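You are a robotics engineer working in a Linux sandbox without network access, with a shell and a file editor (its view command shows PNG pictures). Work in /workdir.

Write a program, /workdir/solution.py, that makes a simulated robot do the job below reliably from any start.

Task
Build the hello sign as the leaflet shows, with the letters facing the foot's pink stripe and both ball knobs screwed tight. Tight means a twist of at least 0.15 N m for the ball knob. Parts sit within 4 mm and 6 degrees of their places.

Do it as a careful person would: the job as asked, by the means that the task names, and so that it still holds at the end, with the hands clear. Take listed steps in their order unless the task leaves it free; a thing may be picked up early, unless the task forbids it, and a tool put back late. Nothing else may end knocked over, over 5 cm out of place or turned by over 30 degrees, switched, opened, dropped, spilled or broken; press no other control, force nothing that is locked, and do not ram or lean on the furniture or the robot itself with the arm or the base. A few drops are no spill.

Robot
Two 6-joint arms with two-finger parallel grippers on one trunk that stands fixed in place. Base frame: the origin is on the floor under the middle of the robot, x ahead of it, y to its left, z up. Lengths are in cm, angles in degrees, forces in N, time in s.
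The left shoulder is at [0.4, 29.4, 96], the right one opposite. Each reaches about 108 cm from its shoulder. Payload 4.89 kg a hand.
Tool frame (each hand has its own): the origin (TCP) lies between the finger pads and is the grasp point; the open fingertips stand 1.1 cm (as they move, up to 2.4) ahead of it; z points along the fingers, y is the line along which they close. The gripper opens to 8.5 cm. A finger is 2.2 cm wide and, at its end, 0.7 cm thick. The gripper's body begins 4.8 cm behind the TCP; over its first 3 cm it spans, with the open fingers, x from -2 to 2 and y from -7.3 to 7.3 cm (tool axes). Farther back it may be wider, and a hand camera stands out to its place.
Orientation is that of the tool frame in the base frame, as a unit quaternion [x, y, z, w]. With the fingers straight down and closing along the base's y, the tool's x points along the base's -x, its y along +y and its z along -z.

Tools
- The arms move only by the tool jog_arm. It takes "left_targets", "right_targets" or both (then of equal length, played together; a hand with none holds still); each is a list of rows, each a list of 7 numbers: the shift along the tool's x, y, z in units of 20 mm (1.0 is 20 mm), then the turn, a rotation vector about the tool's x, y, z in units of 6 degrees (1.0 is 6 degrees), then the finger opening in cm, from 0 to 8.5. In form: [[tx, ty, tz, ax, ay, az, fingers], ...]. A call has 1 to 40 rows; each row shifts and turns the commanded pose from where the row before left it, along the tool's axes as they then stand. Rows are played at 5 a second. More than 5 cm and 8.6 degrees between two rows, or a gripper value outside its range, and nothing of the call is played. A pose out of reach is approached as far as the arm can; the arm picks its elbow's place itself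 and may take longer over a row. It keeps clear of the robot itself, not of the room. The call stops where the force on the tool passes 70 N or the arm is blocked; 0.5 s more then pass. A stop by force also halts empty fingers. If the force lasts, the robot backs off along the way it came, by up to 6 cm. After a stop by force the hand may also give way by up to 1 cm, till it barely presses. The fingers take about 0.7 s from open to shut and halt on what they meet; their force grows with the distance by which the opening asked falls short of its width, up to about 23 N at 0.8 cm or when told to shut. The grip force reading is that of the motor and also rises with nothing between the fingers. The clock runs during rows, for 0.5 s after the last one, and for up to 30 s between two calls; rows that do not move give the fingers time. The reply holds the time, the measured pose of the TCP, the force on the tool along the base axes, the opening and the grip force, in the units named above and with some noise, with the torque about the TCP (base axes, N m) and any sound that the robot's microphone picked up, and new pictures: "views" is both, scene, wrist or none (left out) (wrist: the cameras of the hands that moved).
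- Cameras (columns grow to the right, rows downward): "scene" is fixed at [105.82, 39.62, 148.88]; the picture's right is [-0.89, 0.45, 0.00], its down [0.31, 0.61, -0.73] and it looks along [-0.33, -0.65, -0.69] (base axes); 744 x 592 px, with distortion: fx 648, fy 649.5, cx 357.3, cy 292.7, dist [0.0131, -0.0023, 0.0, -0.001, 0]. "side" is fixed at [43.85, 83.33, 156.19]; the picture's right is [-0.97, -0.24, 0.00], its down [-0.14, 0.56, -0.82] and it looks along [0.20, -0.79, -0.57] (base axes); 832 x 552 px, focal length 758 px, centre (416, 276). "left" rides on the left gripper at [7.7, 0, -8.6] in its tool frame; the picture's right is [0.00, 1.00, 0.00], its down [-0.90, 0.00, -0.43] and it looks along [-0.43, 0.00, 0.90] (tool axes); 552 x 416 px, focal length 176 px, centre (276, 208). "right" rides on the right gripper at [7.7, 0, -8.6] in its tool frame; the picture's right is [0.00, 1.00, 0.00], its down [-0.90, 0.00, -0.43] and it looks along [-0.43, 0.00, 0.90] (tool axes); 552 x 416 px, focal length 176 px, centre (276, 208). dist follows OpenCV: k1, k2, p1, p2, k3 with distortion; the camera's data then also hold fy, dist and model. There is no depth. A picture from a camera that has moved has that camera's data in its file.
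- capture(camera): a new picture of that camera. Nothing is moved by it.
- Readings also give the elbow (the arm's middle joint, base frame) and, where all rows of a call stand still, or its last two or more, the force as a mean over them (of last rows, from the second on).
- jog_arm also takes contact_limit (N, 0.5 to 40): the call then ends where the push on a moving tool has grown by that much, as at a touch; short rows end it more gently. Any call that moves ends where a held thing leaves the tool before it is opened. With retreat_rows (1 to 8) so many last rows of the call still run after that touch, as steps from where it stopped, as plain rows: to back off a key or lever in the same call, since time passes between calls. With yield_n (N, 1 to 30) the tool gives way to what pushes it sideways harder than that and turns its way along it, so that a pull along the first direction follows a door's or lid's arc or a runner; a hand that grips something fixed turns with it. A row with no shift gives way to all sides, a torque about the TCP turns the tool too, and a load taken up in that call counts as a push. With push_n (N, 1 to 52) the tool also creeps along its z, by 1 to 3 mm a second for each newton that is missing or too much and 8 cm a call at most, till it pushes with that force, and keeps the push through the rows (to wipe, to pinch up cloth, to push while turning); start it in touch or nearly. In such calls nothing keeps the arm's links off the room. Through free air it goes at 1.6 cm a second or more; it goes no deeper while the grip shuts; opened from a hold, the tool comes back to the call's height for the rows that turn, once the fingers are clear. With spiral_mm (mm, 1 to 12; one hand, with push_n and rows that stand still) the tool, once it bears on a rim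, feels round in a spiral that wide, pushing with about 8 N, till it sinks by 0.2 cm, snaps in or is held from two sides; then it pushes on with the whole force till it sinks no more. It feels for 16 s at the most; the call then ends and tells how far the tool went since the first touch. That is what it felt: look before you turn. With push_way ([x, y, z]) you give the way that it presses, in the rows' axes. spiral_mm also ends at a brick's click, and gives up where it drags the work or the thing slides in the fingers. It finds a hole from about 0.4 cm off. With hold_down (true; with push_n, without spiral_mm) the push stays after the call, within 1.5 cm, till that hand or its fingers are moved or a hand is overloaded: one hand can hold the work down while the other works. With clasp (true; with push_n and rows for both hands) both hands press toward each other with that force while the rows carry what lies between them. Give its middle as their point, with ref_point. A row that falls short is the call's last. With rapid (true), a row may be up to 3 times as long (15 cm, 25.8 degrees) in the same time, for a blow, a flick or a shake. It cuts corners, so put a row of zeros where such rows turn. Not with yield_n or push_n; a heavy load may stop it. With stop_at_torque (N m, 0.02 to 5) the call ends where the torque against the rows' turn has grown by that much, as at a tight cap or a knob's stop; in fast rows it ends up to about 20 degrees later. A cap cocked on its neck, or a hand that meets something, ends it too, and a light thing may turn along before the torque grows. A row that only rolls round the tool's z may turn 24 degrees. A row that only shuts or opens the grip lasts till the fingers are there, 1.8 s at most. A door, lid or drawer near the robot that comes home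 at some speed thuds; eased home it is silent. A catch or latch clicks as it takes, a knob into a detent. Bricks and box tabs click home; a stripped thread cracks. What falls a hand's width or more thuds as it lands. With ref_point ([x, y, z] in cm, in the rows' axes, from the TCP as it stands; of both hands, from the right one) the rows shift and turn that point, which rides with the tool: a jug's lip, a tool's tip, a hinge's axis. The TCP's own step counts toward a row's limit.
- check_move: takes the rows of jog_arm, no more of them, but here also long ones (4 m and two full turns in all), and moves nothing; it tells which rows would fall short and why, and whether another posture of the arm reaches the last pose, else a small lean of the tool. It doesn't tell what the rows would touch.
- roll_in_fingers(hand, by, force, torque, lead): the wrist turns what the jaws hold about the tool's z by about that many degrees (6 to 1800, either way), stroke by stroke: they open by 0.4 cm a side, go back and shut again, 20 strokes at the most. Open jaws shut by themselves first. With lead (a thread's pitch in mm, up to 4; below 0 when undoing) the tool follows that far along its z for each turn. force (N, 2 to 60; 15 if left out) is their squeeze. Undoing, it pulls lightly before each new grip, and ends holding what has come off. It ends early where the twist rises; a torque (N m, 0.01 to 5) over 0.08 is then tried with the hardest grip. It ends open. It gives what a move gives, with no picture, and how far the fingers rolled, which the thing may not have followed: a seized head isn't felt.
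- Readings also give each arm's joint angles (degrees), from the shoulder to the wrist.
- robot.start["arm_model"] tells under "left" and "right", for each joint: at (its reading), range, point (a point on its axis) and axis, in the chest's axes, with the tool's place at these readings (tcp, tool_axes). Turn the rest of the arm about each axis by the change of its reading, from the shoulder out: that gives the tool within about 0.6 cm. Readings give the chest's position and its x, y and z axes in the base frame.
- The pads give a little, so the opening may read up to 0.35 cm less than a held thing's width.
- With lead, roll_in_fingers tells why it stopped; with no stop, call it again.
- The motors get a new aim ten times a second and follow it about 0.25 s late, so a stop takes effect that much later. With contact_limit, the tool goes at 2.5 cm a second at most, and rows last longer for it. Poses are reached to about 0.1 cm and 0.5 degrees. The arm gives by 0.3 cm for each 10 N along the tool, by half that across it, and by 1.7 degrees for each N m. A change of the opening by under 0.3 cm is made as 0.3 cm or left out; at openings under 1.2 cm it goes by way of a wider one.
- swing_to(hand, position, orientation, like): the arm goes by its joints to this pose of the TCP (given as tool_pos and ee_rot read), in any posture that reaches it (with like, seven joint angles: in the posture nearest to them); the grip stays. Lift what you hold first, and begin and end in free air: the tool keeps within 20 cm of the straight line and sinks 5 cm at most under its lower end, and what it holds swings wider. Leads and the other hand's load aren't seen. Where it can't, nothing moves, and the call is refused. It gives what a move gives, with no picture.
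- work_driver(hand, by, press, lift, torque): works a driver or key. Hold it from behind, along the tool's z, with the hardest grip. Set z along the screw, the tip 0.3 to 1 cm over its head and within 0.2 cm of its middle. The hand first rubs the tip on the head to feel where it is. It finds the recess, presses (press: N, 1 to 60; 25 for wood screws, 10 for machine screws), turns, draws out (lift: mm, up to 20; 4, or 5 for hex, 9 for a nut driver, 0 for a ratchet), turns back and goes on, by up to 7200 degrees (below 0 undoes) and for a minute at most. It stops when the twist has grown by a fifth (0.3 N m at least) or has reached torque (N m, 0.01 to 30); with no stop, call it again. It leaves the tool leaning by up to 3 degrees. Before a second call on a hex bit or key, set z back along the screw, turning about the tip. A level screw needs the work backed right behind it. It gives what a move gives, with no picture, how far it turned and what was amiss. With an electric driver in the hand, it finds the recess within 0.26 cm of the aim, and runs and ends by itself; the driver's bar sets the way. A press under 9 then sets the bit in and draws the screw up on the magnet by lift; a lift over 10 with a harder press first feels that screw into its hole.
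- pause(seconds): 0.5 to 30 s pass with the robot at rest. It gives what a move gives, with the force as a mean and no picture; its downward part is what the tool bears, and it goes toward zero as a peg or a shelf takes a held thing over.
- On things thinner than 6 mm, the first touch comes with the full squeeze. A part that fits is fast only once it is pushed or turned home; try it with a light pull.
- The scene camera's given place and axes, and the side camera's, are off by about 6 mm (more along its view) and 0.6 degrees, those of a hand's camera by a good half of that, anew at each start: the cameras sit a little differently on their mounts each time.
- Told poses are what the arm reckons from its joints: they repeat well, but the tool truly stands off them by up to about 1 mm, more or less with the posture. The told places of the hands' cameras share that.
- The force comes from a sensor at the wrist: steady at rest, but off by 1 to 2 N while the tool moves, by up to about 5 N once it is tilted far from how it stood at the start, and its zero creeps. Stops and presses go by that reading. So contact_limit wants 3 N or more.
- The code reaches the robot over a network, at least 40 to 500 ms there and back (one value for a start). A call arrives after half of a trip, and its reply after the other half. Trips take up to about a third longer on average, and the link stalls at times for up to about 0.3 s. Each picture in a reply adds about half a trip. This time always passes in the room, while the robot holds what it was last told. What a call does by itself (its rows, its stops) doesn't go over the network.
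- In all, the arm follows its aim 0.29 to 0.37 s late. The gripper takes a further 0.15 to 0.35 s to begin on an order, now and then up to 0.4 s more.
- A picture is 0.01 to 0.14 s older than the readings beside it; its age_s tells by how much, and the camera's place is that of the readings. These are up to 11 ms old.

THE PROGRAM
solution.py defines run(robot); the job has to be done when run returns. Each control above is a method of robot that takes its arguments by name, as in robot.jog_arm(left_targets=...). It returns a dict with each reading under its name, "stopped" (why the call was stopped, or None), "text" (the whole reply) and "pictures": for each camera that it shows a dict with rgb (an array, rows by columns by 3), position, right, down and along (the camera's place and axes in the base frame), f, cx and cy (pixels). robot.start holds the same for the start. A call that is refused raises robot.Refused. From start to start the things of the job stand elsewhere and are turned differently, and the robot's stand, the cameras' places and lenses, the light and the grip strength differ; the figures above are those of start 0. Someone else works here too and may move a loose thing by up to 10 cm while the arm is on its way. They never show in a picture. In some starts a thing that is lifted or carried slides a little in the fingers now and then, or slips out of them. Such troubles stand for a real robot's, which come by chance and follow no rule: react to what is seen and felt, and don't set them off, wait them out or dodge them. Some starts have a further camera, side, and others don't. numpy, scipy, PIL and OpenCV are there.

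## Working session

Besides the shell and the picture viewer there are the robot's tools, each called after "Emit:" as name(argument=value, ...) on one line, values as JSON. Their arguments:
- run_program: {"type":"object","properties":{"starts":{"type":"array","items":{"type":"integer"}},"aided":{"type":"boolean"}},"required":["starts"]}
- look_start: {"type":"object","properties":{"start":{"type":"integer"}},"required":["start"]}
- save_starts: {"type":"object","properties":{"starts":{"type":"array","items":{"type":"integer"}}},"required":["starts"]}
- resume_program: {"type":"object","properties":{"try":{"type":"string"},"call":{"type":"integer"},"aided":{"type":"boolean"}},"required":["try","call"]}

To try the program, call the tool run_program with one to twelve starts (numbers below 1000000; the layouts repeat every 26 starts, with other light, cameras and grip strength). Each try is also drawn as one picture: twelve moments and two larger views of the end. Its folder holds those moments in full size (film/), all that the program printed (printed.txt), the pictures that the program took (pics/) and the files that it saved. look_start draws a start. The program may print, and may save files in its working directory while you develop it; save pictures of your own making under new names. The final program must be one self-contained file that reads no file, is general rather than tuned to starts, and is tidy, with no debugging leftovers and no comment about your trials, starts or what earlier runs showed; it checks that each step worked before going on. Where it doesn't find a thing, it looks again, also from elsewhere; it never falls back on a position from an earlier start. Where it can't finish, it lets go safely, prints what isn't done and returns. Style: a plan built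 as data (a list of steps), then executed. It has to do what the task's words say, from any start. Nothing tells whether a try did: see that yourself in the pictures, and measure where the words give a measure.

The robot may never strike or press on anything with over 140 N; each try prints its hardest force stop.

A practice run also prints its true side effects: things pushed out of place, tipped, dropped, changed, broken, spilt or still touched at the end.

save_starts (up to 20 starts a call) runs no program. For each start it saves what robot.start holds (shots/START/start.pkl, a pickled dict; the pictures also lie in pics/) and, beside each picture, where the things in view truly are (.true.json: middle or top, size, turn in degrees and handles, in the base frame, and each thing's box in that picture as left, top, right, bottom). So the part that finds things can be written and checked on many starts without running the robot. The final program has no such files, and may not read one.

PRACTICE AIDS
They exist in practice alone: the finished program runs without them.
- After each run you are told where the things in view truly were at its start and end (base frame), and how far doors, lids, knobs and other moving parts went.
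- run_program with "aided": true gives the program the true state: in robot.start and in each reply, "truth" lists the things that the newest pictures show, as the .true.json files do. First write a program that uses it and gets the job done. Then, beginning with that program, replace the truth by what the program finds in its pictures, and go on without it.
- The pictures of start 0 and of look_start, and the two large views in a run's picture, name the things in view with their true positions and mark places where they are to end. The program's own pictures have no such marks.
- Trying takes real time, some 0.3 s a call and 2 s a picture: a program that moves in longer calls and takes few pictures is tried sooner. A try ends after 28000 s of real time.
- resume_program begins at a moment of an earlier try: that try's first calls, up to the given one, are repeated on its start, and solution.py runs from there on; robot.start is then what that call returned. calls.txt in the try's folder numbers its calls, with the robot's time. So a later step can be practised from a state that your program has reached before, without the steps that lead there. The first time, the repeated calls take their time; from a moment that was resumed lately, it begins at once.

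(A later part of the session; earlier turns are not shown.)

```bash
cd /workdir && cat dev/i_build.py
```

```text
# ---------------------------------------------------------------- the plan

POST_TOP = 23.1     # above the table


@dataclass(eq=False)
class Step:
    """An action of the builder. To build a part in, it brings it from `depth` above to its `seat` in the foot's frame."""
    title: str
    action: str
    kind: Kind = None
    seat: np.ndarray = None
    depth: float = 0.0


def make_plan():
    """The leaflet's steps, with what has to be done before and after them. The foot's stripe is on its -y side."""
    ends = [("left", -1), ("right", 1)]
    tiles = zip((TILE_O, TILE_L, TILE_L, TILE_E, TILE_H), 5.9 + 3.8 * np.arange(5))
    holes = [(YELLOW_TULIP, -8, -2.1), (RED_TULIP, -8, 2.1), (PURPLE_TULIP, 8, 0)]
    return [
        Step("find the parts", "survey"),
        Step("have the foot within reach", "set_foot"),
        Step("lay out the parts that the sign would cut off", "lay_out"),
        *[Step(f"plug in the {name} post", "build_in", POST, shift(4 * end, 0, 0.6) @ turn(Z, 90 + 90 * end), 3.4)
          for name, end in ends],
        *[Step(f"slide in the {kind.name}", "build_in", kind, shift(z=z), POST_TOP + 1.9 - z) for kind, z in tiles],
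        Step("put on the top rail", "build_in", RAIL, shift(z=23.7), 2.2),
        *[Step(f"screw on the {name} knob", "build_in", KNOB, shift(4.35 * end, 0, 26.2), 1.0) for name, end in ends],
        Step("plug in the heart", "build_in", HEART, shift(z=23.2), 1.1),
        *[Step(f"plug in the {kind.name}", "build_in", kind, shift(x, y, 0.6), 3.4) for kind, x, y in holes],
        Step("draw the hand back", "withdraw")]


# ---------------------------------------------------------------- building

HOPS = np.array([   # along the hand camera's line of sight, across it, and the turn
    (0, 0, 0), (0.2, 0, 0), (-0.2, 0, 0), (0, 0, 2.2), (0, 0, -2.2), *(0.2 * turn(Z, [60, 240, 120, 300])[:, :3, 0]),
    (0, 0, 4.4), (0, 0, -4.4), *(0.4 * turn(Z, np.arange(12) * 150)[:, :3, 0])])
GENTLE_ROUNDS = ((5, 3), (19, 4))                   # hops after each look, and the push that ends one (N)
FIRM_ROUNDS = ((1, 3), (3, 8), (5, 8), (19, 6))
IN_HAND = (0.25, 0.04, 0.25, 0.4, 3.0, 0.4)     # how far a held part may be off, in the tool's axes
IN_SOCKET = (0.02, 0.02, 0.002, 0.7, 0.7, 1.0)
SLIGHTLY = (0.3, 0.3, 0.002, 0.02, 0.02, 4.0)
SEATED = (0.2, 0.2, 0.4, 1.0, 1.0, 2.0)
GUIDED = 1.4        # what is in this deep slides home by itself
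TIGHT = 0.22        # N m


@dataclass
class Errand:
    """A part that is to go to one of its `goals`.

    With `then`, the obstacles of a later time, it is only put aside for now, away from the things of `keep_off`.
    """
    part: Thing
    goals: callable
    then: Boxes = None
    keep_off: tuple = ()


class Builder:
    """Carries out a plan with one arm; the other one waits out of the way."""

    def __init__(self, robot, plan):
        arms = [Arm(robot, side) for side in ("left", "right")]
        self.bench = Bench(find_table(first_views(robot, arms)))
        middle = self.bench.place(*WORK_MIDDLE)
        self.arm, self.other_arm = sorted(arms, key=lambda arm: np.linalg.norm(arm.linkage.base - middle))
        self.mover = Mover(self.arm, self.bench)
        self.planner, self.eyes = self.mover.planner, Eyes(self.mover)
        self.todo = list(plan)
        self.part_for = {}                      # by step
        self.handling = None                    # the part last reached for, its stance then, and the grasp
        self.mishaps = collections.Counter()    # by part and grasp
        self.doubts = collections.Counter()     # by part: how often it looked wrong in the fingers

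    @property
    def foot(self):
        return self.bench.of(FOOT)[0]

    @property
    def steps(self):
        """The steps still to come in which a part is built in."""
        return [step for step in self.todo if step.kind]

    def step_of(self, part):
        return next(step for step in self.steps if self.part_for[step] is part)

    def goals(self, step, foot=None):
        """The stances in which a step's part may be let go. A tile slides down the rest of its grooves by itself."""
        foot = self.foot.pose if foot is None else foot
        return [Stance(foot @ shift(z=height) @ step.seat, step.depth - height + 1, 0.15 * height, self.foot,
                       2 if step.kind is KNOB else 65) for height in np.arange(0, max(step.depth - 3.8, 0.5))]

    def future(self, step, foot=None):
        """The obstacles as they will be at a step, leaving out the parts that are loose now."""
        foot = self.foot.pose if foot is None else foot
        built = [s.kind.boxes.at(foot @ s.seat) for s in self.steps[:self.steps.index(step)]]
        return Boxes.joined([self.bench.obstacles(self.foot, *self.bench.loose()), FOOT.boxes.at(foot), *built])

    # ---- getting ready

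    def survey(self, _):
        self.bench.idle_arm = self.arm.boxes
        Mover(self.other_arm, self.bench).park()
        self.bench.idle_arm = self.other_arm.boxes
        self.eyes.survey()
        self.eyes.catch_up()
        for kind in (POST, KNOB):   # of two like steps, the one farther from the arm comes first
            first = next(n for n, step in enumerate(self.todo) if step.kind is kind)
            self.todo[first:first + 2] = sorted(self.todo[first:first + 2], key=lambda step: -np.linalg.norm(
                (self.foot.pose @ step.seat)[:3, 3] - self.arm.linkage.base))
        self.share_out()

    def share_out(self):
        """Gives each step its part; of two like parts, the one that is easier to have for it."""
        for kind in PARTS:
            steps, parts = [step for step in self.steps if step.kind is kind], self.bench.of(kind)
            if len(parts) > 1:
                parts = min(itertools.permutations(parts), key=lambda order: sum(map(self.effort, order, steps)))
            self.part_for.update(zip(steps, parts))

    def effort(self, part, step):
        """The cost of building a part in from where it is, as the sign will be at a step."""
        moves = self.planner.moves(part.kind, self.bench.stance(part), self.goals(step), lambda: self.stopovers(part),
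                                   self.future(step))
        return moves[0].cost if moves else 1000

    def within_reach(self, step, foot):
        prices = self.planner.prices(step.kind, self.goals(step, foot), self.future(step, foot).grown(0.1))[0]
        return np.isfinite(prices).any()

    def set_foot(self, _):
        """Leaves the foot where it is if the hand gets at all its seats there, else moves it as little as will do."""
        foot = self.foot
        hardest = sorted(self.steps, key=lambda step: self.within_reach(step, foot.pose))
        if self.within_reach(hardest[0], foot.pose):
            return
        changes = [(x, y, angle) for x in range(-4, 5) for y in range(-4, 5) for angle in (0, -10, 10, -20, 20)
                   if 0 < np.hypot(x, y) <= 4]
        poses = np.array([shift(x, y) @ foot.pose @ turn(Z, angle) for x, y, angle in changes])
        rooms = [clearance(poses[:, None] @ FOOT.boxes.frames, FOOT.boxes.halves, self.bench.blinds(foot, *without), 1) > 0.5
                 for without in ([], self.bench.loose())]
        costs = np.linalg.norm(np.array(changes) * (1, 1, 0.1), axis=1) + 3 * ~rooms[0]
        for frame in poses[rooms[1]][np.argsort(costs[rooms[1]])]:
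            outward = 0.7 * unit((frame[:3, 3] - self.arm.linkage.base) * (1, 1, 0))
            if all(self.within_reach(step, pose(outward) @ frame) for step in hardest):
                return self.move_foot(frame)

    def move_foot(self, frame):
        for part in self.bench.loose():
            if Thing(FOOT, frame).room(part.boxes) < 0.5:
                self.put_aside(part, [self.foot])
        self.put(self.foot, self.bring(self.foot, lambda: [Stance(frame)]))
        self.eyes.examine(self.foot)
        self.share_out()

    def lay_out(self, _):
        for step in self.steps:
            with contextlib.suppress(Blocked):
                for _ in range(3):
                    if self.effort(self.part_for[step], step) < 1000:
                        break
                    self.put_aside(self.part_for[step])

    # ---- moving parts

    def stopovers(self, part, keep_off=(), without=()):
        """Where a part can be left for a while: on the table, a post in a socket or the holder, a tulip in the block."""
        others = Boxes.joined([self.bench.blinds(part, *without), *(thing.boxes.grown(5) for thing in keep_off)])
        (block,), (holder,), holes, beds = self.bench.of(BLOCK), self.bench.of(HOLDER), [], []
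        if part.kind is POST:
            holes = [Stance(self.foot.pose @ step.seat @ half, 4.4, 1.0, self.foot)
                     for step in self.steps if step.kind is POST for half in HALF_TURN]
            beds = [Stance(holder.pose @ half @ shift(z=1) @ rest, 2.3, 1.0) for half in HALF_TURN for rest in LYING_POST]
        if part.kind in TULIPS:
            holes = [Stance(block.pose @ shift(x, 0, 0.6), 3.6, 1.0, block) for x in BLOCK_HOLES]
        return [*self.bench.stopovers(part.kind, others, self.arm.linkage.base),
                *(hole for hole in holes if others.distances(hole.pose[:3, 3] + 10 * Z).min() > 1),
                *(bed for bed in beds if Thing(POST, shift(z=1) @ bed.pose).room(others) > 0.8)]

    def moves(self, errand, *without):
        """The next moves of an errand, the best first; as they would be without some other parts."""
        part = errand.part
        moves = self.planner.moves(
            part.kind, self.bench.stance(part), errand.goals(), lambda: self.stopovers(part, errand.keep_off, without),
            self.bench.obstacles(part, *without), errand.then)
        return sorted(moves, key=lambda move: move.cost + 2 * self.mishaps[part, move.grasp])

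    def put_aside(self, part, keep_off=()):
        """Sets a part down on a free place, from which it can be taken when its step comes."""
        step = self.step_of(part)
        later = [self.part_for[s] for s in self.steps[self.steps.index(step) + 1:]]
        then = Boxes.joined([self.future(step), *(thing.boxes for thing in later if thing not in keep_off)])
        self.put(part, self.pick_up(Errand(part, lambda: self.goals(step), then, keep_off)))

    def bring(self, part, goals):
        """Brings a part above one of its goals, setting it down and taking it anew where one grasp will not do."""
        for _ in range(6):
            move = self.pick_up(Errand(part, goals))
            if move.last:
                return move
            self.put(part, move)
        raise Trouble(f"the {part.kind.name} does not come to lie so that it can be built in")

    def pick_up(self, errand):
        """Takes a part and carries it above the place where it is to go next."""
        part, cleared = errand.part, []
        for _ in range(10):
            self.eyes.catch_up()
            move = next((move for move in self.moves(errand)[:8] if self.reach_for(part, move)), None)
            if move:
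                planned, believed = inverse(part.pose) @ move.source, part.pose
                if self.check_bench(part) and apart(part.pose, believed)[0] < 0.7:
                    self.carry(part, move, part.pose @ planned)
                    return move
            elif not (self.drag(errand, True) or self.clear_way(errand, cleared, self.moves)
                      or self.drag(errand, False) or self.clear_way(errand, cleared, self.drags)):
                raise Blocked(f"the hand cannot get at the {part.kind.name}")
        raise Trouble(f"the {part.kind.name} cannot be taken")

    def reach_for(self, part, move):
        grasps = part.kind.grasps
        return self.mover.approach(move.source @ grasps.tools[move.grasp], grasps.widths[move.grasp] + PLAY + move.wider)

    def check_bench(self, part):
        """A last look before a grasp corrects the part's pose. Tells whether things are still where they were."""
        views = self.eyes.glance()
        if self.eyes.refit(part, views, SLIGHTLY) is False:
            self.eyes.doubt(part, views)
        return all(thing.sure or thing.kind is LEAFLET for thing in self.bench.things)

    def carry(self, part, move, source):
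        stance = self.bench.stance(part)
        self.eyes.views, self.eyes.alarms[part], self.handling = [], 0, (part, stance, move.grasp)
        self.mover.take(part, move, source)
        self.mover.lift(stance.rise)
        if not self.mover.travel(self.mover.tool_for(shift(z=move.stance.rise) @ move.target)):
            raise Trouble(f"there is no free way for the {part.kind.name}")

    def clear_way(self, errand, cleared, options):
        """Puts aside one of the parts that leave an errand no options, if there are any."""
        part = errand.part
        others = sorted((thing for thing in self.bench.loose() if thing not in (part, *errand.keep_off, *cleared)),
                        key=lambda thing: -thing.room(part.boxes, 100))
        if len(errand.keep_off) > 4 or not options(errand, *others):
            return False
        blockers = others
        for thing in others:
            fewer = [blocker for blocker in blockers if blocker is not thing]
            blockers = fewer if options(errand, *fewer) else blockers
        wanted = Thing(part.kind, options(errand, *blockers)[0].target)
        for blocker in reversed(blockers):
            with contextlib.suppress(Blocked):
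                self.put_aside(blocker, [*errand.keep_off, part, wanted])
                cleared.append(blocker)
                return True
        return False

    def drags(self, errand, *without):
        """The best drags for an errand's part; as they would be without some other parts."""
        part = errand.part
        if part.kind not in PARTS or self.bench.stance(part).host:
            return []
        drags = self.planner.drags(part.kind, part.pose, self.bench.free_shifts(part, *without),
                                   self.bench.obstacles(part, *without), self.bench.place(*WORK_MIDDLE))
        return list(itertools.islice(drags, 4))

    def drag(self, errand, all_the_way):
        """Slides a part with a fingertip to where it is easier to take; `all_the_way`, only to where it can be taken."""
        part, frame = errand.part, errand.part.pose
        for drag in self.drags(errand):
            part.pose = drag.target
            enough = not all_the_way or self.moves(errand)
            part.pose = frame
            if enough and self.mover.approach(drag.tool, 0):
                self.eyes.views, part.pose, part.sure = [], drag.target, False
                self.mover.drag(drag.tool, drag.stroke)
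                return True
        return False

    def put(self, part, move):
        """Lets the held part down, onto the table or into its host, and lets go of it."""
        host, depth = move.stance.host, move.stance.rise - 1
        if host is None:
            part.sure = self.mover.set_down(move.target) and part.kind not in (KNOB, HEART, *TULIPS)   # these roll or tip
        else:
            target = inverse(host.pose) @ move.target
            self.enter(part, host, shift(z=depth) @ target, min(0.55 * depth, 0.8))
            if part.kind is KNOB:
                return self.screw(part, host.pose @ target)
            if self.mover.lower(shift(z=-0.1) @ host.pose @ target, 0.5, 5) > max(0.4, depth - GUIDED):
                raise Trouble(f"the {part.kind.name} does not go home")
            part.pose = host.pose @ target
            self.mover.release()
        self.handling = None

    # ---- building parts in

    def build_in(self, step):
        """Brings a step's part into its seat, unless it is in that already, and sees that it sits there."""
        part = self.part_for[step]
        if part.kind is KNOB and self.sits(part, step, 1.2):
            self.screw_anew(part, step)
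        elif not self.sits(part, step):
            self.put(part, self.bring(part, lambda: self.goals(step)))
        if not self.sits(part, step):
            raise Trouble(f"the {part.kind.name} is not seen in its place")
        part.seated = True

    def sits(self, part, step, within=0.6):
        """Whether a part that was let go in its seat, or right above that, is seen in it."""
        seat = self.foot.pose @ step.seat
        if np.linalg.norm((seat - part.pose)[:2, 3]) > 1 or differ(part.kind, part.pose, seat):
            return False
        part.pose = min(seat @ part.kind.alike, key=lambda like: apart(like, part.pose)[1])
        part.sure = self.eyes.confirm(part, SEATED) and apart(part.pose, seat)[0] < within
        return part.sure

    def post_tops(self):
        """The foot's frame, shifted and turned as the tops of the posts have it."""
        tops = np.array([(inverse(self.foot.pose) @ post.pose @ (0, 0, 22.5, 1))[:2] for post in self.bench.of(POST)])
        left, right = tops[tops[:, 0].argsort()]
        return self.foot.pose @ shift(*tops.mean(0)) @ turn(Z, heading(right - left))

    def sight(self, part, host, on_posts):
        """Sees how the part sits in the fingers, and how that stands which is to take it."""
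        views = [self.eyes.capture(), self.eyes.capture("scene")]
        self.eyes.views, tool = [], self.arm.tool
        part.pose = tool @ self.mover.hold
        held_right = self.eyes.refit(part, views, IN_HAND, tool, (10, 6, 4, 2.5, 2))
        self.mover.hold = inverse(tool) @ part.pose
        if held_right is False and self.doubts[part] < 2:
            self.doubts[part] += 1
            raise Trouble(f"the {part.kind.name} does not sit in the fingers as it should")
        if self.eyes.refit(host, views, SLIGHTLY) is False:
            host.sure = False
            raise Trouble(f"the {host.kind.name} is not where it was")
        for post in self.bench.of(POST) if on_posts else ():
            self.eyes.refit(post, views, IN_SOCKET, post.pose @ shift(z=1.7))

    def enter(self, part, host, mouth, probe):
        """Brings the part `probe` deep into the mouth of its seat: by sight, and where that is not enough by feel."""
        on_posts = mouth[2, 3] > POST_TOP
        hops = HOPS[HOPS[:, 2] == 0] if len(part.kind.alike) > 2 else HOPS
        for count, push in FIRM_ROUNDS if part.kind is POST else GENTLE_ROUNDS:
            self.sight(part, host, on_posts)
            found = self.mover.feel_in((self.post_tops() if on_posts else host.pose) @ mouth, probe, hops, count, push)
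            if found is not None:
                self.mover.hold = self.mover.hold @ inverse(found) @ host.pose @ mouth
                return
        raise Trouble(f"the {part.kind.name} does not find its way in")

    def screw(self, knob, seat):
        """Turns a knob that has caught its stud till it is tight, with the hand kept over its seat."""
        knob.pose, self.handling = seat, None
        try:
            for _ in range(6):
                stopped = self.arm.call("roll_in_fingers", hand=self.arm.side, by=720, force=15, lead=1.0, torque=TIGHT)
                self.mover.check_hold()
                if "torque asked for" in stopped:
                    return
                self.arm.opening = self.arm.gap
                self.arm.line(shift(*(seat - self.arm.tool)[:2, 3]) @ self.arm.tool)
            raise Trouble("the knob does not come tight")
        finally:
            self.mover.release()

    def screw_anew(self, knob, step):
        """Takes hold of a knob that is on its stud, and screws it tight."""
        (seat,) = self.goals(step)
        (costs,), (poses,), _ = self.planner.prices(KNOB, [seat], self.bench.obstacles(knob))
        move = Move(costs.min(), costs.argmin(), poses[costs.argmin()], 0.0, seat, seat.pose, True)
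        if not (np.isfinite(move.cost) and self.reach_for(knob, move)):
            raise Trouble("the hand cannot get at the knob")
        self.mover.take(knob, move, move.source)
        self.screw(knob, seat.pose)

    def withdraw(self, _=None):
        self.mover.park()

    # ---- when things go wrong

    def do(self, step, attempts=6):
        """Does a step; after trouble it frees the hand and tries again."""
        for attempt in range(1, attempts + 1):
            try:
                self.free_hand()
                return getattr(self, step.action)(step)
            except Trouble as trouble:
                print(f"Trouble while trying to {step.title}: {trouble}.")
                if attempt == attempts:
                    raise

    def free_hand(self):
        """Draws back from a part that was being handled; if that is still held, sets it down on a free place."""
        if self.handling is None:
            return
        (part, origin, grasp), mover = self.handling, self.mover
        self.mishaps[part, grasp] += 1
        self.eyes.views, part.sure = [], False
        if mover.part:
            part.pose = self.arm.tool @ mover.hold
        if not mover.holding:
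            mover.part = self.handling = None
            self.arm.grip(max(self.arm.opening, self.arm.gap + PLAY / 2))
            self.arm.line(self.arm.tool @ shift(z=-RUN_IN), contact_limit=15)
            return
        mover.lift(self.bench.stance(part).rise)
        obstacles, here = self.bench.obstacles(part), part.pose[:2, 3]
        held = Grasps(inverse(mover.hold)[None], part.kind.grasps.widths[[grasp]], np.zeros(1))
        stances = [stance for stance in self.stopovers(part)
                   if np.linalg.norm(stance.pose[:2, 3] - here) > (1.5 if stance.host else 6)]
        moves = []
        if stances:
            costs, poses, _ = self.planner.prices(part.kind, stances, obstacles, grasps=held)
            moves = [Move(cost + 5 * bool(stance.host), grasp, None, 0, stance, target, False)
                     for cost, stance, target in zip(costs[:, 0], stances, poses[:, 0]) if np.isfinite(cost)]
        for move in [*sorted(moves, key=lambda move: move.cost)[:4], Move(0, grasp, None, 0, origin, origin.pose, False)]:
            if mover.travel(mover.tool_for(shift(z=move.stance.rise) @ move.target)):
                self.put(part, move)
                part.sure = False
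                return
        raise Trouble(f"there is no place for the {part.kind.name}")

    def give_up(self):
        """Sets down what is held and draws the hand back."""
        for action in (self.free_hand, self.mover.let_go, self.withdraw):
            with contextlib.suppress(Trouble):
                action()


def run(robot):
    builder = Builder(robot, make_plan())
    try:
        while builder.todo:
            builder.do(builder.todo[0])
            builder.todo.pop(0)
    except Trouble:
        builder.give_up()
        print("Not done:", "; ".join(step.title for step in builder.todo))
```

Emit:
run_program(starts=[14,22,8], aided=true)

```text
start 14: the program ran to its end; ended at 689 s after 228 calls; force stops 0; side effects: none; picture: runs/041_start14/film.png
truly, at the start (base frame, cm): sign foot middle [78.4, -16.4, 76.0], turned -3.0 degrees; grooved post middle [101.1, -6.7, 75.2], turned -176.0 degrees; grooved post middle [99.4, -34.7, 75.2], turned -2.0 degrees; letter tile middle [78.7, -25.7, 75.9], turned -8.0 degrees; letter tile middle [84.1, -5.9, 75.9], turned 98.0 degrees; letter tile middle [72.7, 14.3, 75.9], turned -94.0 degrees; letter tile middle [83.3, 11.7, 75.9], turned 144.0 degrees; letter tile middle [96.4, 0.9, 74.7], turned 95.0 degrees; top rail middle [91.2, -34.5, 74.6], turned 70.0 degrees; heart topper middle [74.7, -52.2, 78.3], turned -83.0 degrees; wooden tulip middle [74.2, -46.6, 82.3], turned -83.0 degrees; wooden tulip middle [72.6, -35.7, 79.8], turned -83.0 degrees; wooden tulip middle [73.3, -41.3, 81.1], turned -83.0 degrees; ball knob middle [86.4, -24.5, 75.3], turned 50.0 degrees; ball knob middle [81.5, -42.8, 75.3], turned 21.0 degrees; tulip block middle [73.7, -44.1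, 75.6], turned -83.0 degrees
truly, at the end (base frame, cm): sign foot middle [78.4, -16.4, 76.0], turned -3.0 degrees; grooved post middle [98.9, -41.5, 77.4], turned -1.0 degrees; grooved post middle [99.3, -34.7, 75.2], turned -2.0 degrees; letter tile middle [78.7, -25.7, 75.9], turned -8.0 degrees; letter tile middle [83.6, 13.7, 74.7], turned -180.0 degrees; letter tile middle [72.7, 14.3, 75.9], turned -94.0 degrees; letter tile middle [81.5, -34.2, 75.9], turned -120.0 degrees; letter tile middle [97.3, 1.3, 74.7], turned 94.0 degrees; top rail middle [81.7, 19.8, 74.6], turned -150.0 degrees; heart topper middle [74.7, -52.2, 78.3], turned -83.0 degrees; wooden tulip middle [74.2, -46.6, 82.3], turned -83.0 degrees; wooden tulip middle [72.6, -35.7, 79.8], turned -83.0 degrees; wooden tulip middle [73.3, -41.3, 81.1], turned -83.0 degrees; ball knob middle [76.4, -7.9, 75.3], turned -167.0 degrees; ball knob middle [81.5, -42.8, 75.3], turned 21.0 degrees; tile holder middle [82.4, 1.1, 75.1], turned -90.0 degrees
Trouble while trying to lay out the parts that the sign would cut off: induced.
Trouble while trying to lay out the parts that the sign would cut off: the post is not in the fingers as it should be.
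Trouble while trying to lay out the parts that the sign would cut off: the post is not in the fingers as it should be.
Trouble while trying to lay out the parts that the sign would cut off: the letter H is not in the fingers as it should be.
Trouble while trying to lay out the parts that the sign would cut off: 9.1 is not a number from 0 to 8.5.
Trouble while trying to lay out the parts that the sign would cut off: 9.1 is not a number from 0 to 8.5.
Not done: lay out the parts that the sign would cut off; plug in the right post; plug in the left post; slide in the letter O; slide in the letter L; slide in the letter L; slide in the letter E; slide in the letter H; put on the top rail; screw on the right knob; screw on the left knob; plug in the heart; plug in the yellow tulip; plug in the red tulip; plug in the purple tulip; draw the hand back

start 22: the program ran to its end; ended at 2282 s after 856 calls; force stops 0; side effects: none; picture: runs/041_start22/film.png
truly, at the start (base frame, cm): sign foot middle [69.2, 43.7, 76.0], turned -42.0 degrees; grooved post middle [60.6, 67.6, 75.2], turned -132.0 degrees; grooved post middle [87.8, 40.8, 75.2], turned 46.0 degrees; letter tile middle [47.9, 71.1, 75.9], turned -86.0 degrees; letter tile middle [49.8, 40.6, 75.9], turned 25.0 degrees; letter tile middle [41.4, 65.8, 75.9], turned 88.0 degrees; letter tile middle [53.3, 32.2, 75.9], turned -82.0 degrees; letter tile middle [58.5, 37.9, 75.9], turned -178.0 degrees; top rail middle [79.7, 26.0, 74.6], turned 170.0 degrees; heart topper middle [75.5, 15.8, 78.3], turned -41.0 degrees; wooden tulip middle [71.3, 19.7, 82.3], turned -41.0 degrees; wooden tulip middle [62.9, 26.7, 79.8], turned -41.0 degrees; wooden tulip middle [67.1, 23.0, 81.1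], turned -41.0 degrees; ball knob middle [88.3, 21.8, 75.2], turned -163.0 degrees; ball knob middle [78.8, 10.0, 75.3], turned 73.0 degrees; tile holder middle [47.0, 55.5, 75.1], turned -45.0 degrees
truly, at the end (base frame, cm): sign foot middle [69.2, 43.7, 76.0], turned -42.0 degrees; grooved post middle [72.2, 41.1, 87.0], turned 138.0 degrees; grooved post middle [66.2, 46.4, 87.0], turned -43.0 degrees; letter tile middle [69.1, 43.6, 79.9], turned -42.0 degrees; letter tile middle [69.1, 43.6, 83.7], turned -41.0 degrees; letter tile middle [69.1, 43.6, 87.5], turned -41.0 degrees; letter tile middle [69.1, 43.6, 91.3], turned -41.0 degrees; letter tile middle [69.1, 43.6, 95.1], turned -41.0 degrees; top rail middle [69.1, 43.8, 97.7], turned -41.0 degrees; heart topper middle [69.1, 43.7, 99.5], turned -42.0 degrees; wooden tulip middle [64.8, 50.7, 82.3], turned 3.0 degrees; wooden tulip middle [62.0, 47.4, 79.8], turned 33.0 degrees; wooden tulip middle [75.2, 38.3, 81.1], turned 154.0 degrees; ball knob middle [72.4, 40.9, 99.9], turned 108.0 degrees; ball knob middle [65.9, 46.6, 99.9], turned -102.0 degrees
Trouble while trying to plug in the right post: induced.
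Trouble while trying to slide in the letter E: induced.
Trouble while trying to slide in the letter H: induced.
Trouble while trying to screw on the right knob: induced.
Trouble while trying to screw on the right knob: induced retighten.
Trouble while trying to screw on the left knob: induced.
Trouble while trying to plug in the yellow tulip: induced.
Trouble while trying to plug in the red tulip: induced.
Trouble while trying to plug in the red tulip: the red tulip is not in the fingers as it should be.
Trouble while trying to plug in the red tulip: the red tulip is not in the fingers as it should be.

start 8: the program ran to its end; ended at 1125 s after 463 calls; force stops 0; side effects: none; picture: runs/041_start8/film.png
truly, at the start (base frame, cm): sign foot middle [79.6, -13.4, 76.0], turned 177.0 degrees; grooved post middle [100.5, -3.1, 75.2], turned -180.0 degrees; grooved post middle [96.6, -31.4, 75.2], turned -9.0 degrees; letter tile middle [75.0, -28.2, 75.9], turned -150.0 degrees; letter tile middle [89.6, 11.1, 75.9], turned 142.0 degrees; letter tile middle [93.8, -5.1, 75.9], turned -153.0 degrees; letter tile middle [68.5, 0.9, 74.7], turned 103.0 degrees; letter tile middle [105.9, -7.4, 75.9], turned 98.0 degrees; top rail middle [92.5, -53.6, 74.6], turned -1.0 degrees; heart topper middle [75.5, -53.0, 78.3], turned -87.0 degrees; wooden tulip middle [75.4, -47.4, 82.3], turned -87.0 degrees; wooden tulip middle [74.7, -36.4, 79.8], turned -87.0 degrees; wooden tulip middle [74.9, -42.0, 81.1], turned -87.0 degrees; ball knob middle [67.0, -37.8, 75.3], turned 171.0 degrees; ball knob middle [87.2, -39.4, 75.3], turned 157.0 degrees; tulip block middle [75.1, -44.9, 75.6], turned -87.0 degrees
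truly, at the end (base frame, cm): sign foot middle [78.4, -13.5, 76.0], turned 164.0 degrees; grooved post middle [82.2, -14.6, 87.0], turned 164.0 degrees; grooved post middle [74.5, -12.4, 87.0], turned -16.0 degrees; letter tile middle [78.3, -13.4, 79.9], turned 164.0 degrees; letter tile middle [78.5, -13.4, 87.5], turned 164.0 degrees; letter tile middle [78.3, -13.4, 83.7], turned 164.0 degrees; letter tile middle [78.4, -13.4, 91.3], turned 163.0 degrees; letter tile middle [110.3, -8.7, 74.7], turned 94.0 degrees; top rail middle [92.5, -53.6, 74.6], turned -1.0 degrees; heart topper middle [75.5, -53.0, 78.3], turned -87.0 degrees; wooden tulip middle [75.4, -47.4, 82.3], turned -87.0 degrees; wooden tulip middle [74.7, -36.4, 79.8], turned -87.0 degrees; wooden tulip middle [74.9, -42.0, 81.1], turned -87.0 degrees; ball knob middle [67.0, -37.8, 75.3], turned 171.0 degrees; ball knob middle [85.3, -41.6, 75.3], turned -133.0 degrees
Trouble while trying to lay out the parts that the sign would cut off: induced.
Trouble while trying to lay out the parts that the sign would cut off: induced.
Trouble while trying to plug in the left post: the post does not go home.
Trouble while trying to plug in the right post: induced.
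Trouble while trying to slide in the letter E: induced.
Trouble while trying to slide in the letter H: the hand cannot get at the letter H.
Trouble while trying to slide in the letter H: the hand cannot get at the letter H.
Trouble while trying to slide in the letter H: the hand cannot get at the letter H.
Trouble while trying to slide in the letter H: the hand cannot get at the letter H.
Trouble while trying to slide in the letter H: the hand cannot get at the letter H.
Trouble while trying to slide in the letter H: the hand cannot get at the letter H.
Not done: slide in the letter H; put on the top rail; screw on the left knob; screw on the right knob; plug in the heart; plug in the yellow tulip; plug in the red tulip; plug in the purple tulip; draw the hand back
```

```bash
cd /workdir && cat dev/g_bench.py dev/h_eyes.py
```

```text
# ---------------------------------------------------------------- the bench

ROOM = Boxes.spanning(                  # in the table's frame:
    (-150, 100, -20, -1.3, -74, 120),   # the wall at its end,
    (62, 140, -20, 200, 0, 200),        # what lies behind it,
    (6, 34, 85, 160, 0, 8),             # another kit
    (39, 62, 74, 120, 0, 28))           # and that kit's leaflet
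WORK_MIDDLE = (20, 40)
UNSURVEYED = Boxes.spanning((-150, 100, -20, 7, -74, 120), (-2, 62, -20, 200, 0, 17), (36, 62, -20, 200, 0, 28))


class Bench:
    """What is known of the table and of the things on it."""

    def __init__(self, table):
        self.table, self.things = table, []
        self.unknown, self.idle_arm = UNSURVEYED, NOTHING

    def place(self, x, y, z=0.0):
        return carry(self.table.pose, [(x, y, z)])[0]

    def of(self, kind):
        return [thing for thing in self.things if thing.kind is kind]

    def loose(self):
        """The parts that are still to be built in."""
        return [thing for thing in self.things if thing.kind in PARTS and not thing.seated]

    def relocate(self, thing, frame):
        """Notes a thing's new pose. What is built into the foot goes along with it."""
        for part in self.things if thing in self.of(FOOT) else ():
            if part.seated:
                part.pose = frame @ inverse(thing.pose) @ part.pose
        thing.pose = frame

    def blinds(self, *without):
        """All that stands on the table or round it."""
        return Boxes.joined([ROOM.at(self.table.pose), *(thing.boxes for thing in self.things if thing not in without)])

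    def obstacles(self, *without):
        return Boxes.joined([self.table.boxes, self.unknown.at(self.table.pose), self.idle_arm, self.blinds(*without)])

    def stance(self, part):
        """Where a part is, what it is plugged into, and how far it has to rise to come free of what is round it."""
        rises, boxes = np.arange(1.0, 26, 0.5), part.boxes
        room = clearance(shift(z=rises)[:, None] @ boxes.frames, boxes.halves, self.blinds(part), 1)
        hosts = [thing for thing in self.of(FOOT) + self.of(BLOCK) if thing is not part and part.pose[2, 2] > 0.98
                 and thing.boxes.grown(-0.4).distances(part.pose[:3, 3]).min() == 0]
        return Stance(part.pose, rises[(room > 0.4).argmax()], host=next(iter(hosts), None))

    def free_shifts(self, part, *without):
        """The ways in which a part can slide over the table without meeting anything or nearing the edge."""
        ways = (self.table.pose @ turn(Z, np.arange(0, 360, 22.5)))[:, :3, 0]
        shifts = np.vstack([length * ways for length in (2.5, 5, 8, 12)])
        boxes, others = part.boxes.grown(-0.15), self.blinds(part, *without)
        rooms = np.array([clearance(pose(share * shifts)[:, None] @ boxes.frames, boxes.halves, others, 0.6)
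                          for share in np.linspace(0, 1, 7)])
        inward = shifts @ self.table.pose[:3, 0]
        spare = (part.middle - self.table.pose[:3, 3]) @ self.table.pose[:3, 0] - 6
        return shifts[(rooms >= rooms[0] - 0.02).all(0) & (rooms[-1] > 0) & (inward > -max(spare, 0.5))]

    def stopovers(self, kind, others, base, count=8):
        """For each way in which a part can rest, stances on the roomiest places within easy reach of an arm's base."""
        places = grid(np.arange(6.0, 38, 2), np.arange(12.0, 80, 2)).reshape(-1, 3)
        far = np.linalg.norm(carry(self.table.pose, places) - base, axis=1)
        liking = -np.maximum([16 - places[:, 0], 22 - places[:, 1], places[:, 1] - 66, far - 82], 0).T @ (0.5, 0.2, 0.3, 0.25)
        stances = []
        for rest in kind.rests:
            round_and_upright = len(kind.alike) > 2 and rest[2, 2] > 0.9
            shaky = 20 * (Thing(kind, rest).middle[2] > 5)
            for angle in range(0, 1 if round_and_upright else 360, 30):
                poses = pose(places) @ turn(Z, angle) @ rest
                on_table = carry(poses, kind.boxes.corners())[..., 0].min(1) > 4
                room = clearance((self.table.pose @ poses)[:, None] @ kind.boxes.frames, kind.boxes.halves, others, 6)
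                worth = np.where(on_table & (room > 1.2), room + liking, -np.inf)
                for _ in range(3 * count if round_and_upright else count):
                    n = worth.argmax()
                    if np.isfinite(worth[n]):
                        stances.append(Stance(self.table.pose @ poses[n], cost=0.15 * (6 - worth[n]) + shaky))
                        worth[np.linalg.norm(places - places[n], axis=1) < 7] = -np.inf
        return stances


class Mover:
    """Moves an arm, and what it holds, clear of what is on the bench."""

    def __init__(self, arm, bench):
        self.arm, self.bench, self.planner = arm, bench, Planner(arm.linkage)
        self.part = self.hold = self.width = None   # what the fingers hold, its pose in the tool's frame, its width

    def go(self, joints):
        """Goes to a posture if there is a free way. A part is carried above the table only."""
        load = allowed = None
        if self.part:
            load, to_table = self.part.kind.boxes.at(self.hold), inverse(self.bench.table.pose)
            edge = min((to_table @ self.arm.linkage.tool([self.arm.joints, joints]))[:, 0, 3].min() - 1, 7)
            allowed = lambda tools: (to_table @ tools)[:, 0, 3] > edge
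        way = self.planner.path(self.arm.joints, joints, self.arm.gap, self.bench.obstacles(self.part), load, allowed)
        if way is not None:
            self.arm.follow(way)
        return way is not None

    def travel(self, tool):
        joints, reached = self.arm.linkage.solve(tool)
        return reached and self.go(joints)

    def approach(self, tool, opening):
        """Goes to where the straight way in to a pose begins, if there is a free way."""
        self.arm.grip(min(opening, WIDEST))
        return self.travel(tool @ shift(z=-RUN_IN))

    def park(self):
        """Folds the arm back, as far from the middle of the work as the room lets it."""
        postures = np.array([(swing, -40, 120, 80, 90, self.arm.joints[5]) for swing in range(-30, 61, 10)], float)
        room = self.planner.slack(postures, self.arm.gap, self.bench.obstacles(), enough=5)
        away = np.linalg.norm(self.arm.linkage.tool(postures)[:, :3, 3] - self.bench.place(*WORK_MIDDLE), axis=1)
        return any(self.go(postures[n]) for n in np.argsort(-10 * room - np.minimum(away, 70))[:3])

    def take(self, part, move, source):
        """Goes straight in with open fingers and shuts them on a part."""
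        grasps = part.kind.grasps
        tool, width = source @ grasps.tools[move.grasp], grasps.widths[move.grasp]
        if self.arm.line(tool, contact_limit=8):
            raise Trouble(f"the fingers met something on the way to the {part.kind.name}")
        self.part, self.hold, self.width, part.pose = part, inverse(tool) @ source, width, source
        self.arm.grip(0, **({"yield_n": 10} if move.wider else {}))
        if abs(self.arm.gap - width) > (0.7 if part.kind is KNOB and not move.last else 0.27):
            self.width = max(width, self.arm.gap)
            self.release()
            raise Trouble(f"the {part.kind.name} is not in the fingers as it should be")
        self.width = self.arm.gap

    @property
    def holding(self):
        return self.part is not None and self.arm.gap > self.width - max(0.3, 0.22 * self.width)

    def check_hold(self):
        if not self.holding:
            raise Trouble(f"the {self.part.kind.name} has left the fingers")

    def tool_for(self, part_pose):
        return part_pose @ inverse(self.hold)

    def lift(self, height):
        self.arm.line(shift(z=height) @ self.arm.tool)

    def lower(self, part_pose, stride, limit):
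        """Brings the held part straight to a pose, or till it touches. Tells by how much it stays above that pose."""
        goal = self.tool_for(part_pose)
        self.arm.line(goal, stride, contact_limit=limit)
        self.check_hold()
        return self.arm.tool[2, 3] - goal[2, 3]

    def feel_in(self, mouth, probe, hops, count, push):
        """Lets the held part down at places round a mouth, and from then on round any where it sinks deeper.

        Gives the pose at which it went in, or None.
        """
        sight = heading((mouth - self.arm.tool @ CAMERA_IN_TOOL)[:3, 3])
        centre, least, tried, raised = np.zeros(3), np.inf, [], []
        for _ in range(count):
            tried.append(next(hop for hop in centre + hops
                              if all(np.linalg.norm((hop - old) * (1, 1, 0.08)) > 0.1 for old in tried)))
            along, across, angle = tried[-1]
            aim = pose(mouth[:3, 3]) @ turn(Z, sight) @ shift(along, across) @ turn(Z, angle - sight) @ pose(axes=mouth[:3, :3])
            above = self.tool_for(shift(z=0.6) @ aim)
            self.arm.jog([*raised, *between([self.arm.tool, *raised][-1], above, 2)])
            short = self.lower(shift(z=-probe) @ aim, 0.15, push)
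            if short < 0.55 * probe:
                return aim
            if short < least - 0.08:
                centre, least = tried[-1], short
            raised = [shift(z=probe - short + 0.6) @ self.arm.tool]
        self.arm.jog(raised)
        return None

    def set_down(self, part_pose):
        """Lets the held part down and go. Tells whether it came to rest at the height expected."""
        short = self.lower(shift(z=-0.2) @ part_pose, 0.3, 3.5)
        if short > 3.5:
            raise Trouble(f"something is in the way under the {self.part.kind.name}")
        self.part.pose = part_pose
        self.release()
        return short < 0.8

    def drag(self, tool, stroke):
        """Presses the shut fingers on a part and slides it over the table."""
        self.arm.line(shift(z=0.7) @ tool, contact_limit=8)
        if self.arm.line(shift(z=-0.7) @ tool, 0.15, contact_limit=3):
            start = self.arm.tool
            way = between(start, pose(stroke) @ start, int(np.linalg.norm(stroke) / 0.4) + 2)
            self.arm.jog([start] * 5 + list(way), push_n=7, push_way=(-start[2, :3]).tolist())
        self.lift(1)
        self.arm.line(self.arm.tool @ shift(z=-RUN_IN / 2))

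    def let_go(self):
        """Lowers what is held till it rests on something, and opens the fingers."""
        if self.holding:
            lowest = self.part.kind.boxes.at(self.arm.tool @ self.hold).corners()[:, 2].min()
            self.arm.line(shift(z=TABLE_TOP - 0.3 - lowest) @ self.arm.tool, 0.5, contact_limit=4)
            self.release()

    def release(self):
        """Opens the fingers and draws them back."""
        self.arm.grip(min(self.width + PLAY, WIDEST))
        self.part = None
        self.arm.line(self.arm.tool @ shift(z=-RUN_IN))


# ---------------------------------------------------------------- looking

SURVEY = [(18, 42), (12, 22), (28, 22), (30, 44), (28, 64), (10, 64), (8, 42), (10, 12), (20, 36)]
NEAR, FAR = 16.0, 30.0      # distances of the hand's camera


def camera_for(name):
    return Camera((0.6, 0.6, 1.0, 0.6, 0.6, 0.6) if name == "scene" else (0.4, 0.4, 0.5, 0.4, 0.4, 0.4))


def first_views(robot, arms):
    boxes = Boxes.joined(arm.boxes for arm in arms)
    return [View(robot.start["pictures"][name], camera_for(name), boxes) for name in ("scene", "left", "right")]


class Eyes:
    """Keeps the bench up to date through the scene camera and the working hand's camera."""

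    def __init__(self, mover):
        self.mover, self.arm, self.bench = mover, mover.arm, mover.bench
        self.cameras = {name: camera_for(name) for name in (self.arm.side, "scene")}
        self.views = []     # the views since anything was last moved
        self.alarms = collections.Counter()     # by thing: how often it was doubted since it last moved
        self.random = np.random.default_rng(2)

    def capture(self, name=None):
        name = name or self.arm.side
        picture = self.arm.robot.capture(camera=name)["pictures"][name]
        view = View(picture, self.cameras[name], Boxes.joined([self.arm.boxes, self.bench.idle_arm]))
        view.balance(carry(self.bench.table.pose, grid(np.arange(2.0, 38), np.arange(4.0, 82))), self.bench.blinds())
        self.views.append(view)
        return view

    def viewpoints(self, mark, distance, blinds, face, count=2000):
        """Postures that show a place; first those from a new side, and those that show a face or else its back."""
        draw, outward = self.random.uniform, unit((mark - self.arm.linkage.base) * (1, 1, 0))
        cameras = (turn(np.cross(outward, Z), draw(-10, 45, count)) @ turn(outward, draw(-25, 25, count))
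                   @ turn(Z, draw(0, 360, count)) @ turn(X, 180) @ CAMERA_IN_TOOL)
        rays = unit(np.stack([draw(-0.6, 0.6, count), draw(-0.55, 0.05, count), np.ones(count)], 1))
        sights, ranges = -np.einsum("nij,nj->ni", cameras[:, :3, :3], rays), distance * draw(0.95, 1.6, count)
        cameras[:, :3, 3] = mark + ranges[:, None] * sights
        joints, reached = self.arm.linkage.solve(cameras @ inverse(CAMERA_IN_TOOL))
        fine = reached & (sights[:, 2] > 0.45) & ~blinds.hide(mark, cameras[:, :3, 3])
        novelty = np.ones(count)
        for frame in (view.frame for view in self.views):
            if np.linalg.norm(frame[:3, 3] - mark) < 1.7 * distance:
                changes = np.hstack([sights - unit(frame[:3, 3] - mark), 0.3 * (cameras[:, :3, 0] - frame[:3, 0])])
                novelty = np.minimum(novelty, np.linalg.norm(changes, axis=1))
        worth = (novelty - 1.2 * ranges / distance - 1.5 * (sights[:, 2] - 0.72) ** 2 - 0.2 * self.mover.planner.strain(joints)
                 - np.linalg.norm((joints - self.arm.joints) * JOINT_SWEEP, axis=1) / 400
                 + np.maximum(1.6 * sights @ face, -1.2 * sights @ face))
        joints = joints[fine][np.argsort(-worth[fine])]
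        return joints[self.mover.planner.slack(joints, self.arm.gap, self.bench.obstacles(), enough=2.5) > 2.4] \
            if len(joints) else joints

    def look(self, mark, distance, thing=None, face=(0, 0, 0)):
        """Takes a picture of a place from a new side."""
        blinds = self.bench.blinds(thing).grown(-0.3)
        if self.arm.gap < 2.5 and not self.mover.part and self.mover.planner.slack(self.arm.joints[None], 4, blinds)[0] > 0.5:
            self.arm.grip(4)
        for farther in (1, 1.6):
            if any(self.mover.go(joints) for joints in self.viewpoints(mark, farther * distance, blinds, face)[:4]):
                break
        return self.capture()

    def look_at(self, thing, distance):
        return self.look(carry(thing.pose, [thing.kind.telltale])[0], distance, thing, thing.pose[:3, :3] @ thing.kind.face)

    def survey(self):
        """Looks over the whole table, finds every thing, and works out how far the cameras are off."""
        bench = self.bench
        bench.things, bench.unknown, self.views = [], UNSURVEYED, []
        for number, place in enumerate(SURVEY):
            self.look(bench.place(*place), FAR)
            if number % 4 == 0:
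                self.capture("scene")
        bench.table.pose = to_table_end(bench.table.pose, np.arange(-14, 10, 0.5), self.views)
        bench.things.append(find_leaflet(self.views, bench.table.pose))
        overviews = [view for view in self.views if view.camera is self.cameras["scene"]]
        self.views = [view for view in self.views if view not in overviews]
        self.add(Thing(FOOT))
        self.calibrate((8, 6, 4, 3, 2))
        align(overviews, [bench.table, *bench.things], bench.blinds)
        self.views += overviews
        self.calibrate((5, 4, 3, 2, 2))
        self.search(bench.things[-1])
        for kind in (*TULIPS, BLOCK, HOLDER, HEART, *TILES, TILE_L, POST, POST, RAIL, KNOB, KNOB):
            thing = Thing(kind)
            if kind is BLOCK:
                red, purple = (bench.of(tulip)[0].pose[:3, 3] for tulip in (RED_TULIP, PURPLE_TULIP))
                thing.pose = pose((red + purple) / 2 - 0.6 * Z) @ turn(Z, heading(red - purple))
            self.add(thing)
        self.calibrate((3, 2, 2))
        bench.unknown = NOTHING

    def add(self, thing):
        self.search(thing)
        self.bench.things.append(thing)

    def calibrate(self, reaches):
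        fit([self.bench.table, *self.bench.things], self.views, self.bench.blinds, ON_TABLE, reaches,
            cameras=list(self.cameras.values()))

    def spot(self, thing):
        """Looks for a thing in the views at hand, and tells whether it is in them."""
        hints = [] if thing.pose is None else [thing.pose]
        found, lead = find(thing.kind, self.views, self.bench.table.pose, self.bench.blinds(thing), hints)
        if found:
            self.bench.relocate(thing, found.pose)
            thing.sure = lead > PLAIN
        return bool(found)

    def search(self, thing):
        """Looks at further places of the table till a thing is found."""
        for place in SURVEY:
            if len(self.views) > 1 and self.spot(thing):
                return
            self.look(self.bench.place(*place), FAR)
            self.capture("scene")
        raise Trouble(f"the {thing.kind.name} is nowhere to be seen")

    def examine(self, thing):
        """Looks at a thing from near, and from further sides, till it is plain where and how it lies."""
        for _ in range(4):
            self.look_at(thing, NEAR)
            if len(self.views) < 2:
                self.capture("scene")
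            believed = thing.middle
            self.search(thing)
            moved = np.linalg.norm(thing.middle - believed)
            self.alarms[thing] *= moved < 1
            if thing.sure and moved < 4:
                break
        thing.sure = True

    def doubt(self, thing, views):
        """Has a thing examined anew, unless that has twice been for nothing."""
        self.alarms[thing] += 1
        if self.alarms[thing] <= 2:
            thing.sure, self.views = False, list(views)

    def refit(self, thing, views, spread, axes=None, reaches=(6, 4, 2.5, 2)):
        """Corrects a thing's pose by a little. Tells whether the views bear it out, or None if they hardly show it."""
        blinds, moved = self.bench.blinds(thing), Thing(thing.kind, thing.pose)
        fit([moved], views, lambda _: blinds, spread, reaches, axes)
        expected, share = likeness(moved, views, blinds)
        if expected < 12:
            return None
        best, twin = ways(moved, views, blinds)[0]
        turned = differ(thing.kind, twin.pose, moved.pose) and best > merit(moved, views, blinds) + PLAIN
        if share > 0.3 or turned:
            self.bench.relocate(thing, twin.pose if turned else moved.pose)
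        return bool(share > 0.3 and not turned)

    def glance(self):
        """Takes a picture with each camera, and doubts every thing that they should show but do not."""
        views = [self.capture(), self.capture("scene")]
        for thing in self.bench.things:
            if thing.kind is not LEAFLET and thing is not self.mover.part and not thing.seated:
                expected, share = likeness(thing, views, self.bench.blinds(thing))
                if expected > 15 and share < 0.12:
                    self.doubt(thing, views)
        return views

    def catch_up(self):
        """Examines every thing that is in doubt."""
        for thing in self.bench.things:
            if not thing.sure and thing.kind is not LEAFLET:
                self.examine(thing)

    def confirm(self, part, spread):
        """Tells whether a part is where it is believed to be, looking from further sides if need be."""
        self.views, believed = [], part.pose
        for distance in (NEAR, NEAR, FAR):
            part.pose = believed
            self.look_at(part, distance)
            if self.refit(part, self.views, spread):
                return True
        return False
```

```bash
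cd /workdir; python3 lg.py 41_14 2>&1 | cut -c1-220 | head -80; cat lg.py
```

```text
== ns/041_start14
PRINT 80 INDUCED post from [96. -5. 93.]
PRINT 83 lay out the parts that the sign would cut off: induced.
FIND 93 post 3 lead 1 like 128 0.88 [95.2 -3.33 76.2 ] [-1.43 -1.25 0.2 ] yaw 39 tilt 90/86
FIND 95 post 4 lead 2 like 167 0.90 [95.22 -3.36 76.2 ] [-1.4 -1.29 0.2 ] yaw 39 tilt 90/86
FIND 98 post 5 lead 1 like 272 0.82 [95.17 -3.39 76.2 ] [-1.45 -1.32 0.2 ] yaw 39 tilt 90/86
REFIT 103 check_bench post True like 157 0.81 moved 0.09 0.2 -> [-1.36 -1.28 0.2 ] yaw 39 tilt 90/86
PRINT 107 lay out the parts that the sign would cut off: the post is not in the fingers as it should be.
DOUBT 127 ['knob']
REFIT 127 check_bench knob False like 52 0.08 moved 0.00 0.0 -> [1.6 -2.21 -0.02] yaw -69 tilt 75/75
PRINT 175 lay out the parts that the sign would cut off: the post is not in the fingers as it should be.
FIND 187 post 4 lead 1 like 244 0.85 [95. -3.17 76.2 ] [-1.6 -1.23 0.2 ] yaw -145 tilt 90/86
FIND 190 post 5 lead 0 like 320 0.81 [95.5 -2.88 76. ] [-1.09 -0.95 -0. ] yaw -44 tilt 90/86
REFIT 195 check_bench post True like 168 0.89 moved 0.24 1.7 -> [-1.01 -1.03 -0. ] yaw -43 tilt 90/86
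FIND 208 post 2 lead 2 like 157 0.76 [100.32 -42.98 76. ] [0.96 -0.48 -1.4 ] yaw 62 tilt 90/90
FIND 210 post 3 lead 0 like 241 0.80 [99.21 -42.23 77.62] [0.77 -1.73 0.21] yaw -154 tilt 90/90
FIND 212 post 4 lead 1 like 309 0.82 [99.19 -42.21 77.62] [0.76 -1.7 0.21] yaw -154 tilt 90/90
FIND 215 post 5 lead 1 like 401 0.82 [99.17 -42.17 77.62] [0.74 -1.66 0.21] yaw -154 tilt 90/90
REFIT 220 check_bench H True like 86 0.56 moved 0.61 0.6 -> [0.36 -1.49 -0.2 ] yaw 175 tilt 90/90
PRINT 224 lay out the parts that the sign would cut off: the H is not in the fingers as it should be.
PRINT 224 lay out the parts that the sign would cut off: 9.1 is not a number from 0 to 8.5.
PRINT 224 lay out the parts that the sign would cut off: 9.1 is not a number from 0 to 8.5.
PRINT 224 Not done: lay out the parts that the sign would cut off; plug in the right post; plug in the left post; slide in the O; slide in the L; slide in the L; slide in the E; slide in the
PRINT 225 FINAL post 33.16/1/90, post 27.42/179/90, O 10.04/5/0, L 12.07/5/0, L 14.81/5/0, E 17.94/5/0, H 21.29/5/0, rail 43.07/33/0, knob 26.09/0/75, knob 26.87/0/75, heart 41.75/80/0, yellow 17.71/0/0, red 21.99/0/0, p
47:E~ 61:L~ 75:post~ 103:post~ 136:knob~ 157:rail~ 171:post~ 195:post~ 220:H~
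END 225 685.0 cpu 254
import sys,re,glob
def short(l):return re.sub(r' +',' ',l.replace('err [','[').replace('letter ','').replace('Trouble while trying to ','').replace('; the commanded pose is now the measured one','').replace('[ ','[')).strip()[:330 if 'FINAL' in l else 190]
run=sys.argv[1].split('_')
for d in sorted(glob.glob(f'/workdir/runs/{int(run[0]):03d}_start{run[1] if len(run)>1 else "*"}')):
    L=open(d+'/log.txt').read().split('\n');print('==',d[-14:])
    if len(sys.argv)>2:
        a,b=int(sys.argv[2]),int(sys.argv[3])
        for l in L:
            m=re.search(r'\d+',l)
            if m and a<=int(m.group())<=b and not l.startswith('DONE'):print(short(l.replace('jog_arm ','').replace("'contact_limit'",'cl').split('; the comm')[0].replace('(right hand): the force on the tool changed by as much as was asked','TOUCH')))
        continue
    seq=[]
    for l in L:
        w=l.split()
        if not w or l.startswith('  '):continue
        errs=re.findall(r'err \[([^\]]*)\] yaw (\S+) tilt (\S+)/(\S+)',l);e=max(abs(float(x)) for x in errs[-1][0].split()) if errs else 0
        if w[0]=='CARRY':
            m=re.match(r'CARRY (\d+) (.*) (last|host|table) cost.* g (\d+) ',l);seq.append(f"{m[1]}:{m[2].replace('letter ','').replace(' tulip','')}{dict(last='',host='^',table='~')[m[3]]}")
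        elif w[0] in('PRINT','DOUBT') or w[0]=='REFIT' and (' True ' not in l or e>.45) or w[0]=='FIND' and ('NONE' in l or e>1):
            print(short(re.sub(r'\| .* ->','->',l)))
        elif w[0]=='END':print(' '.join(seq));print(l)
```

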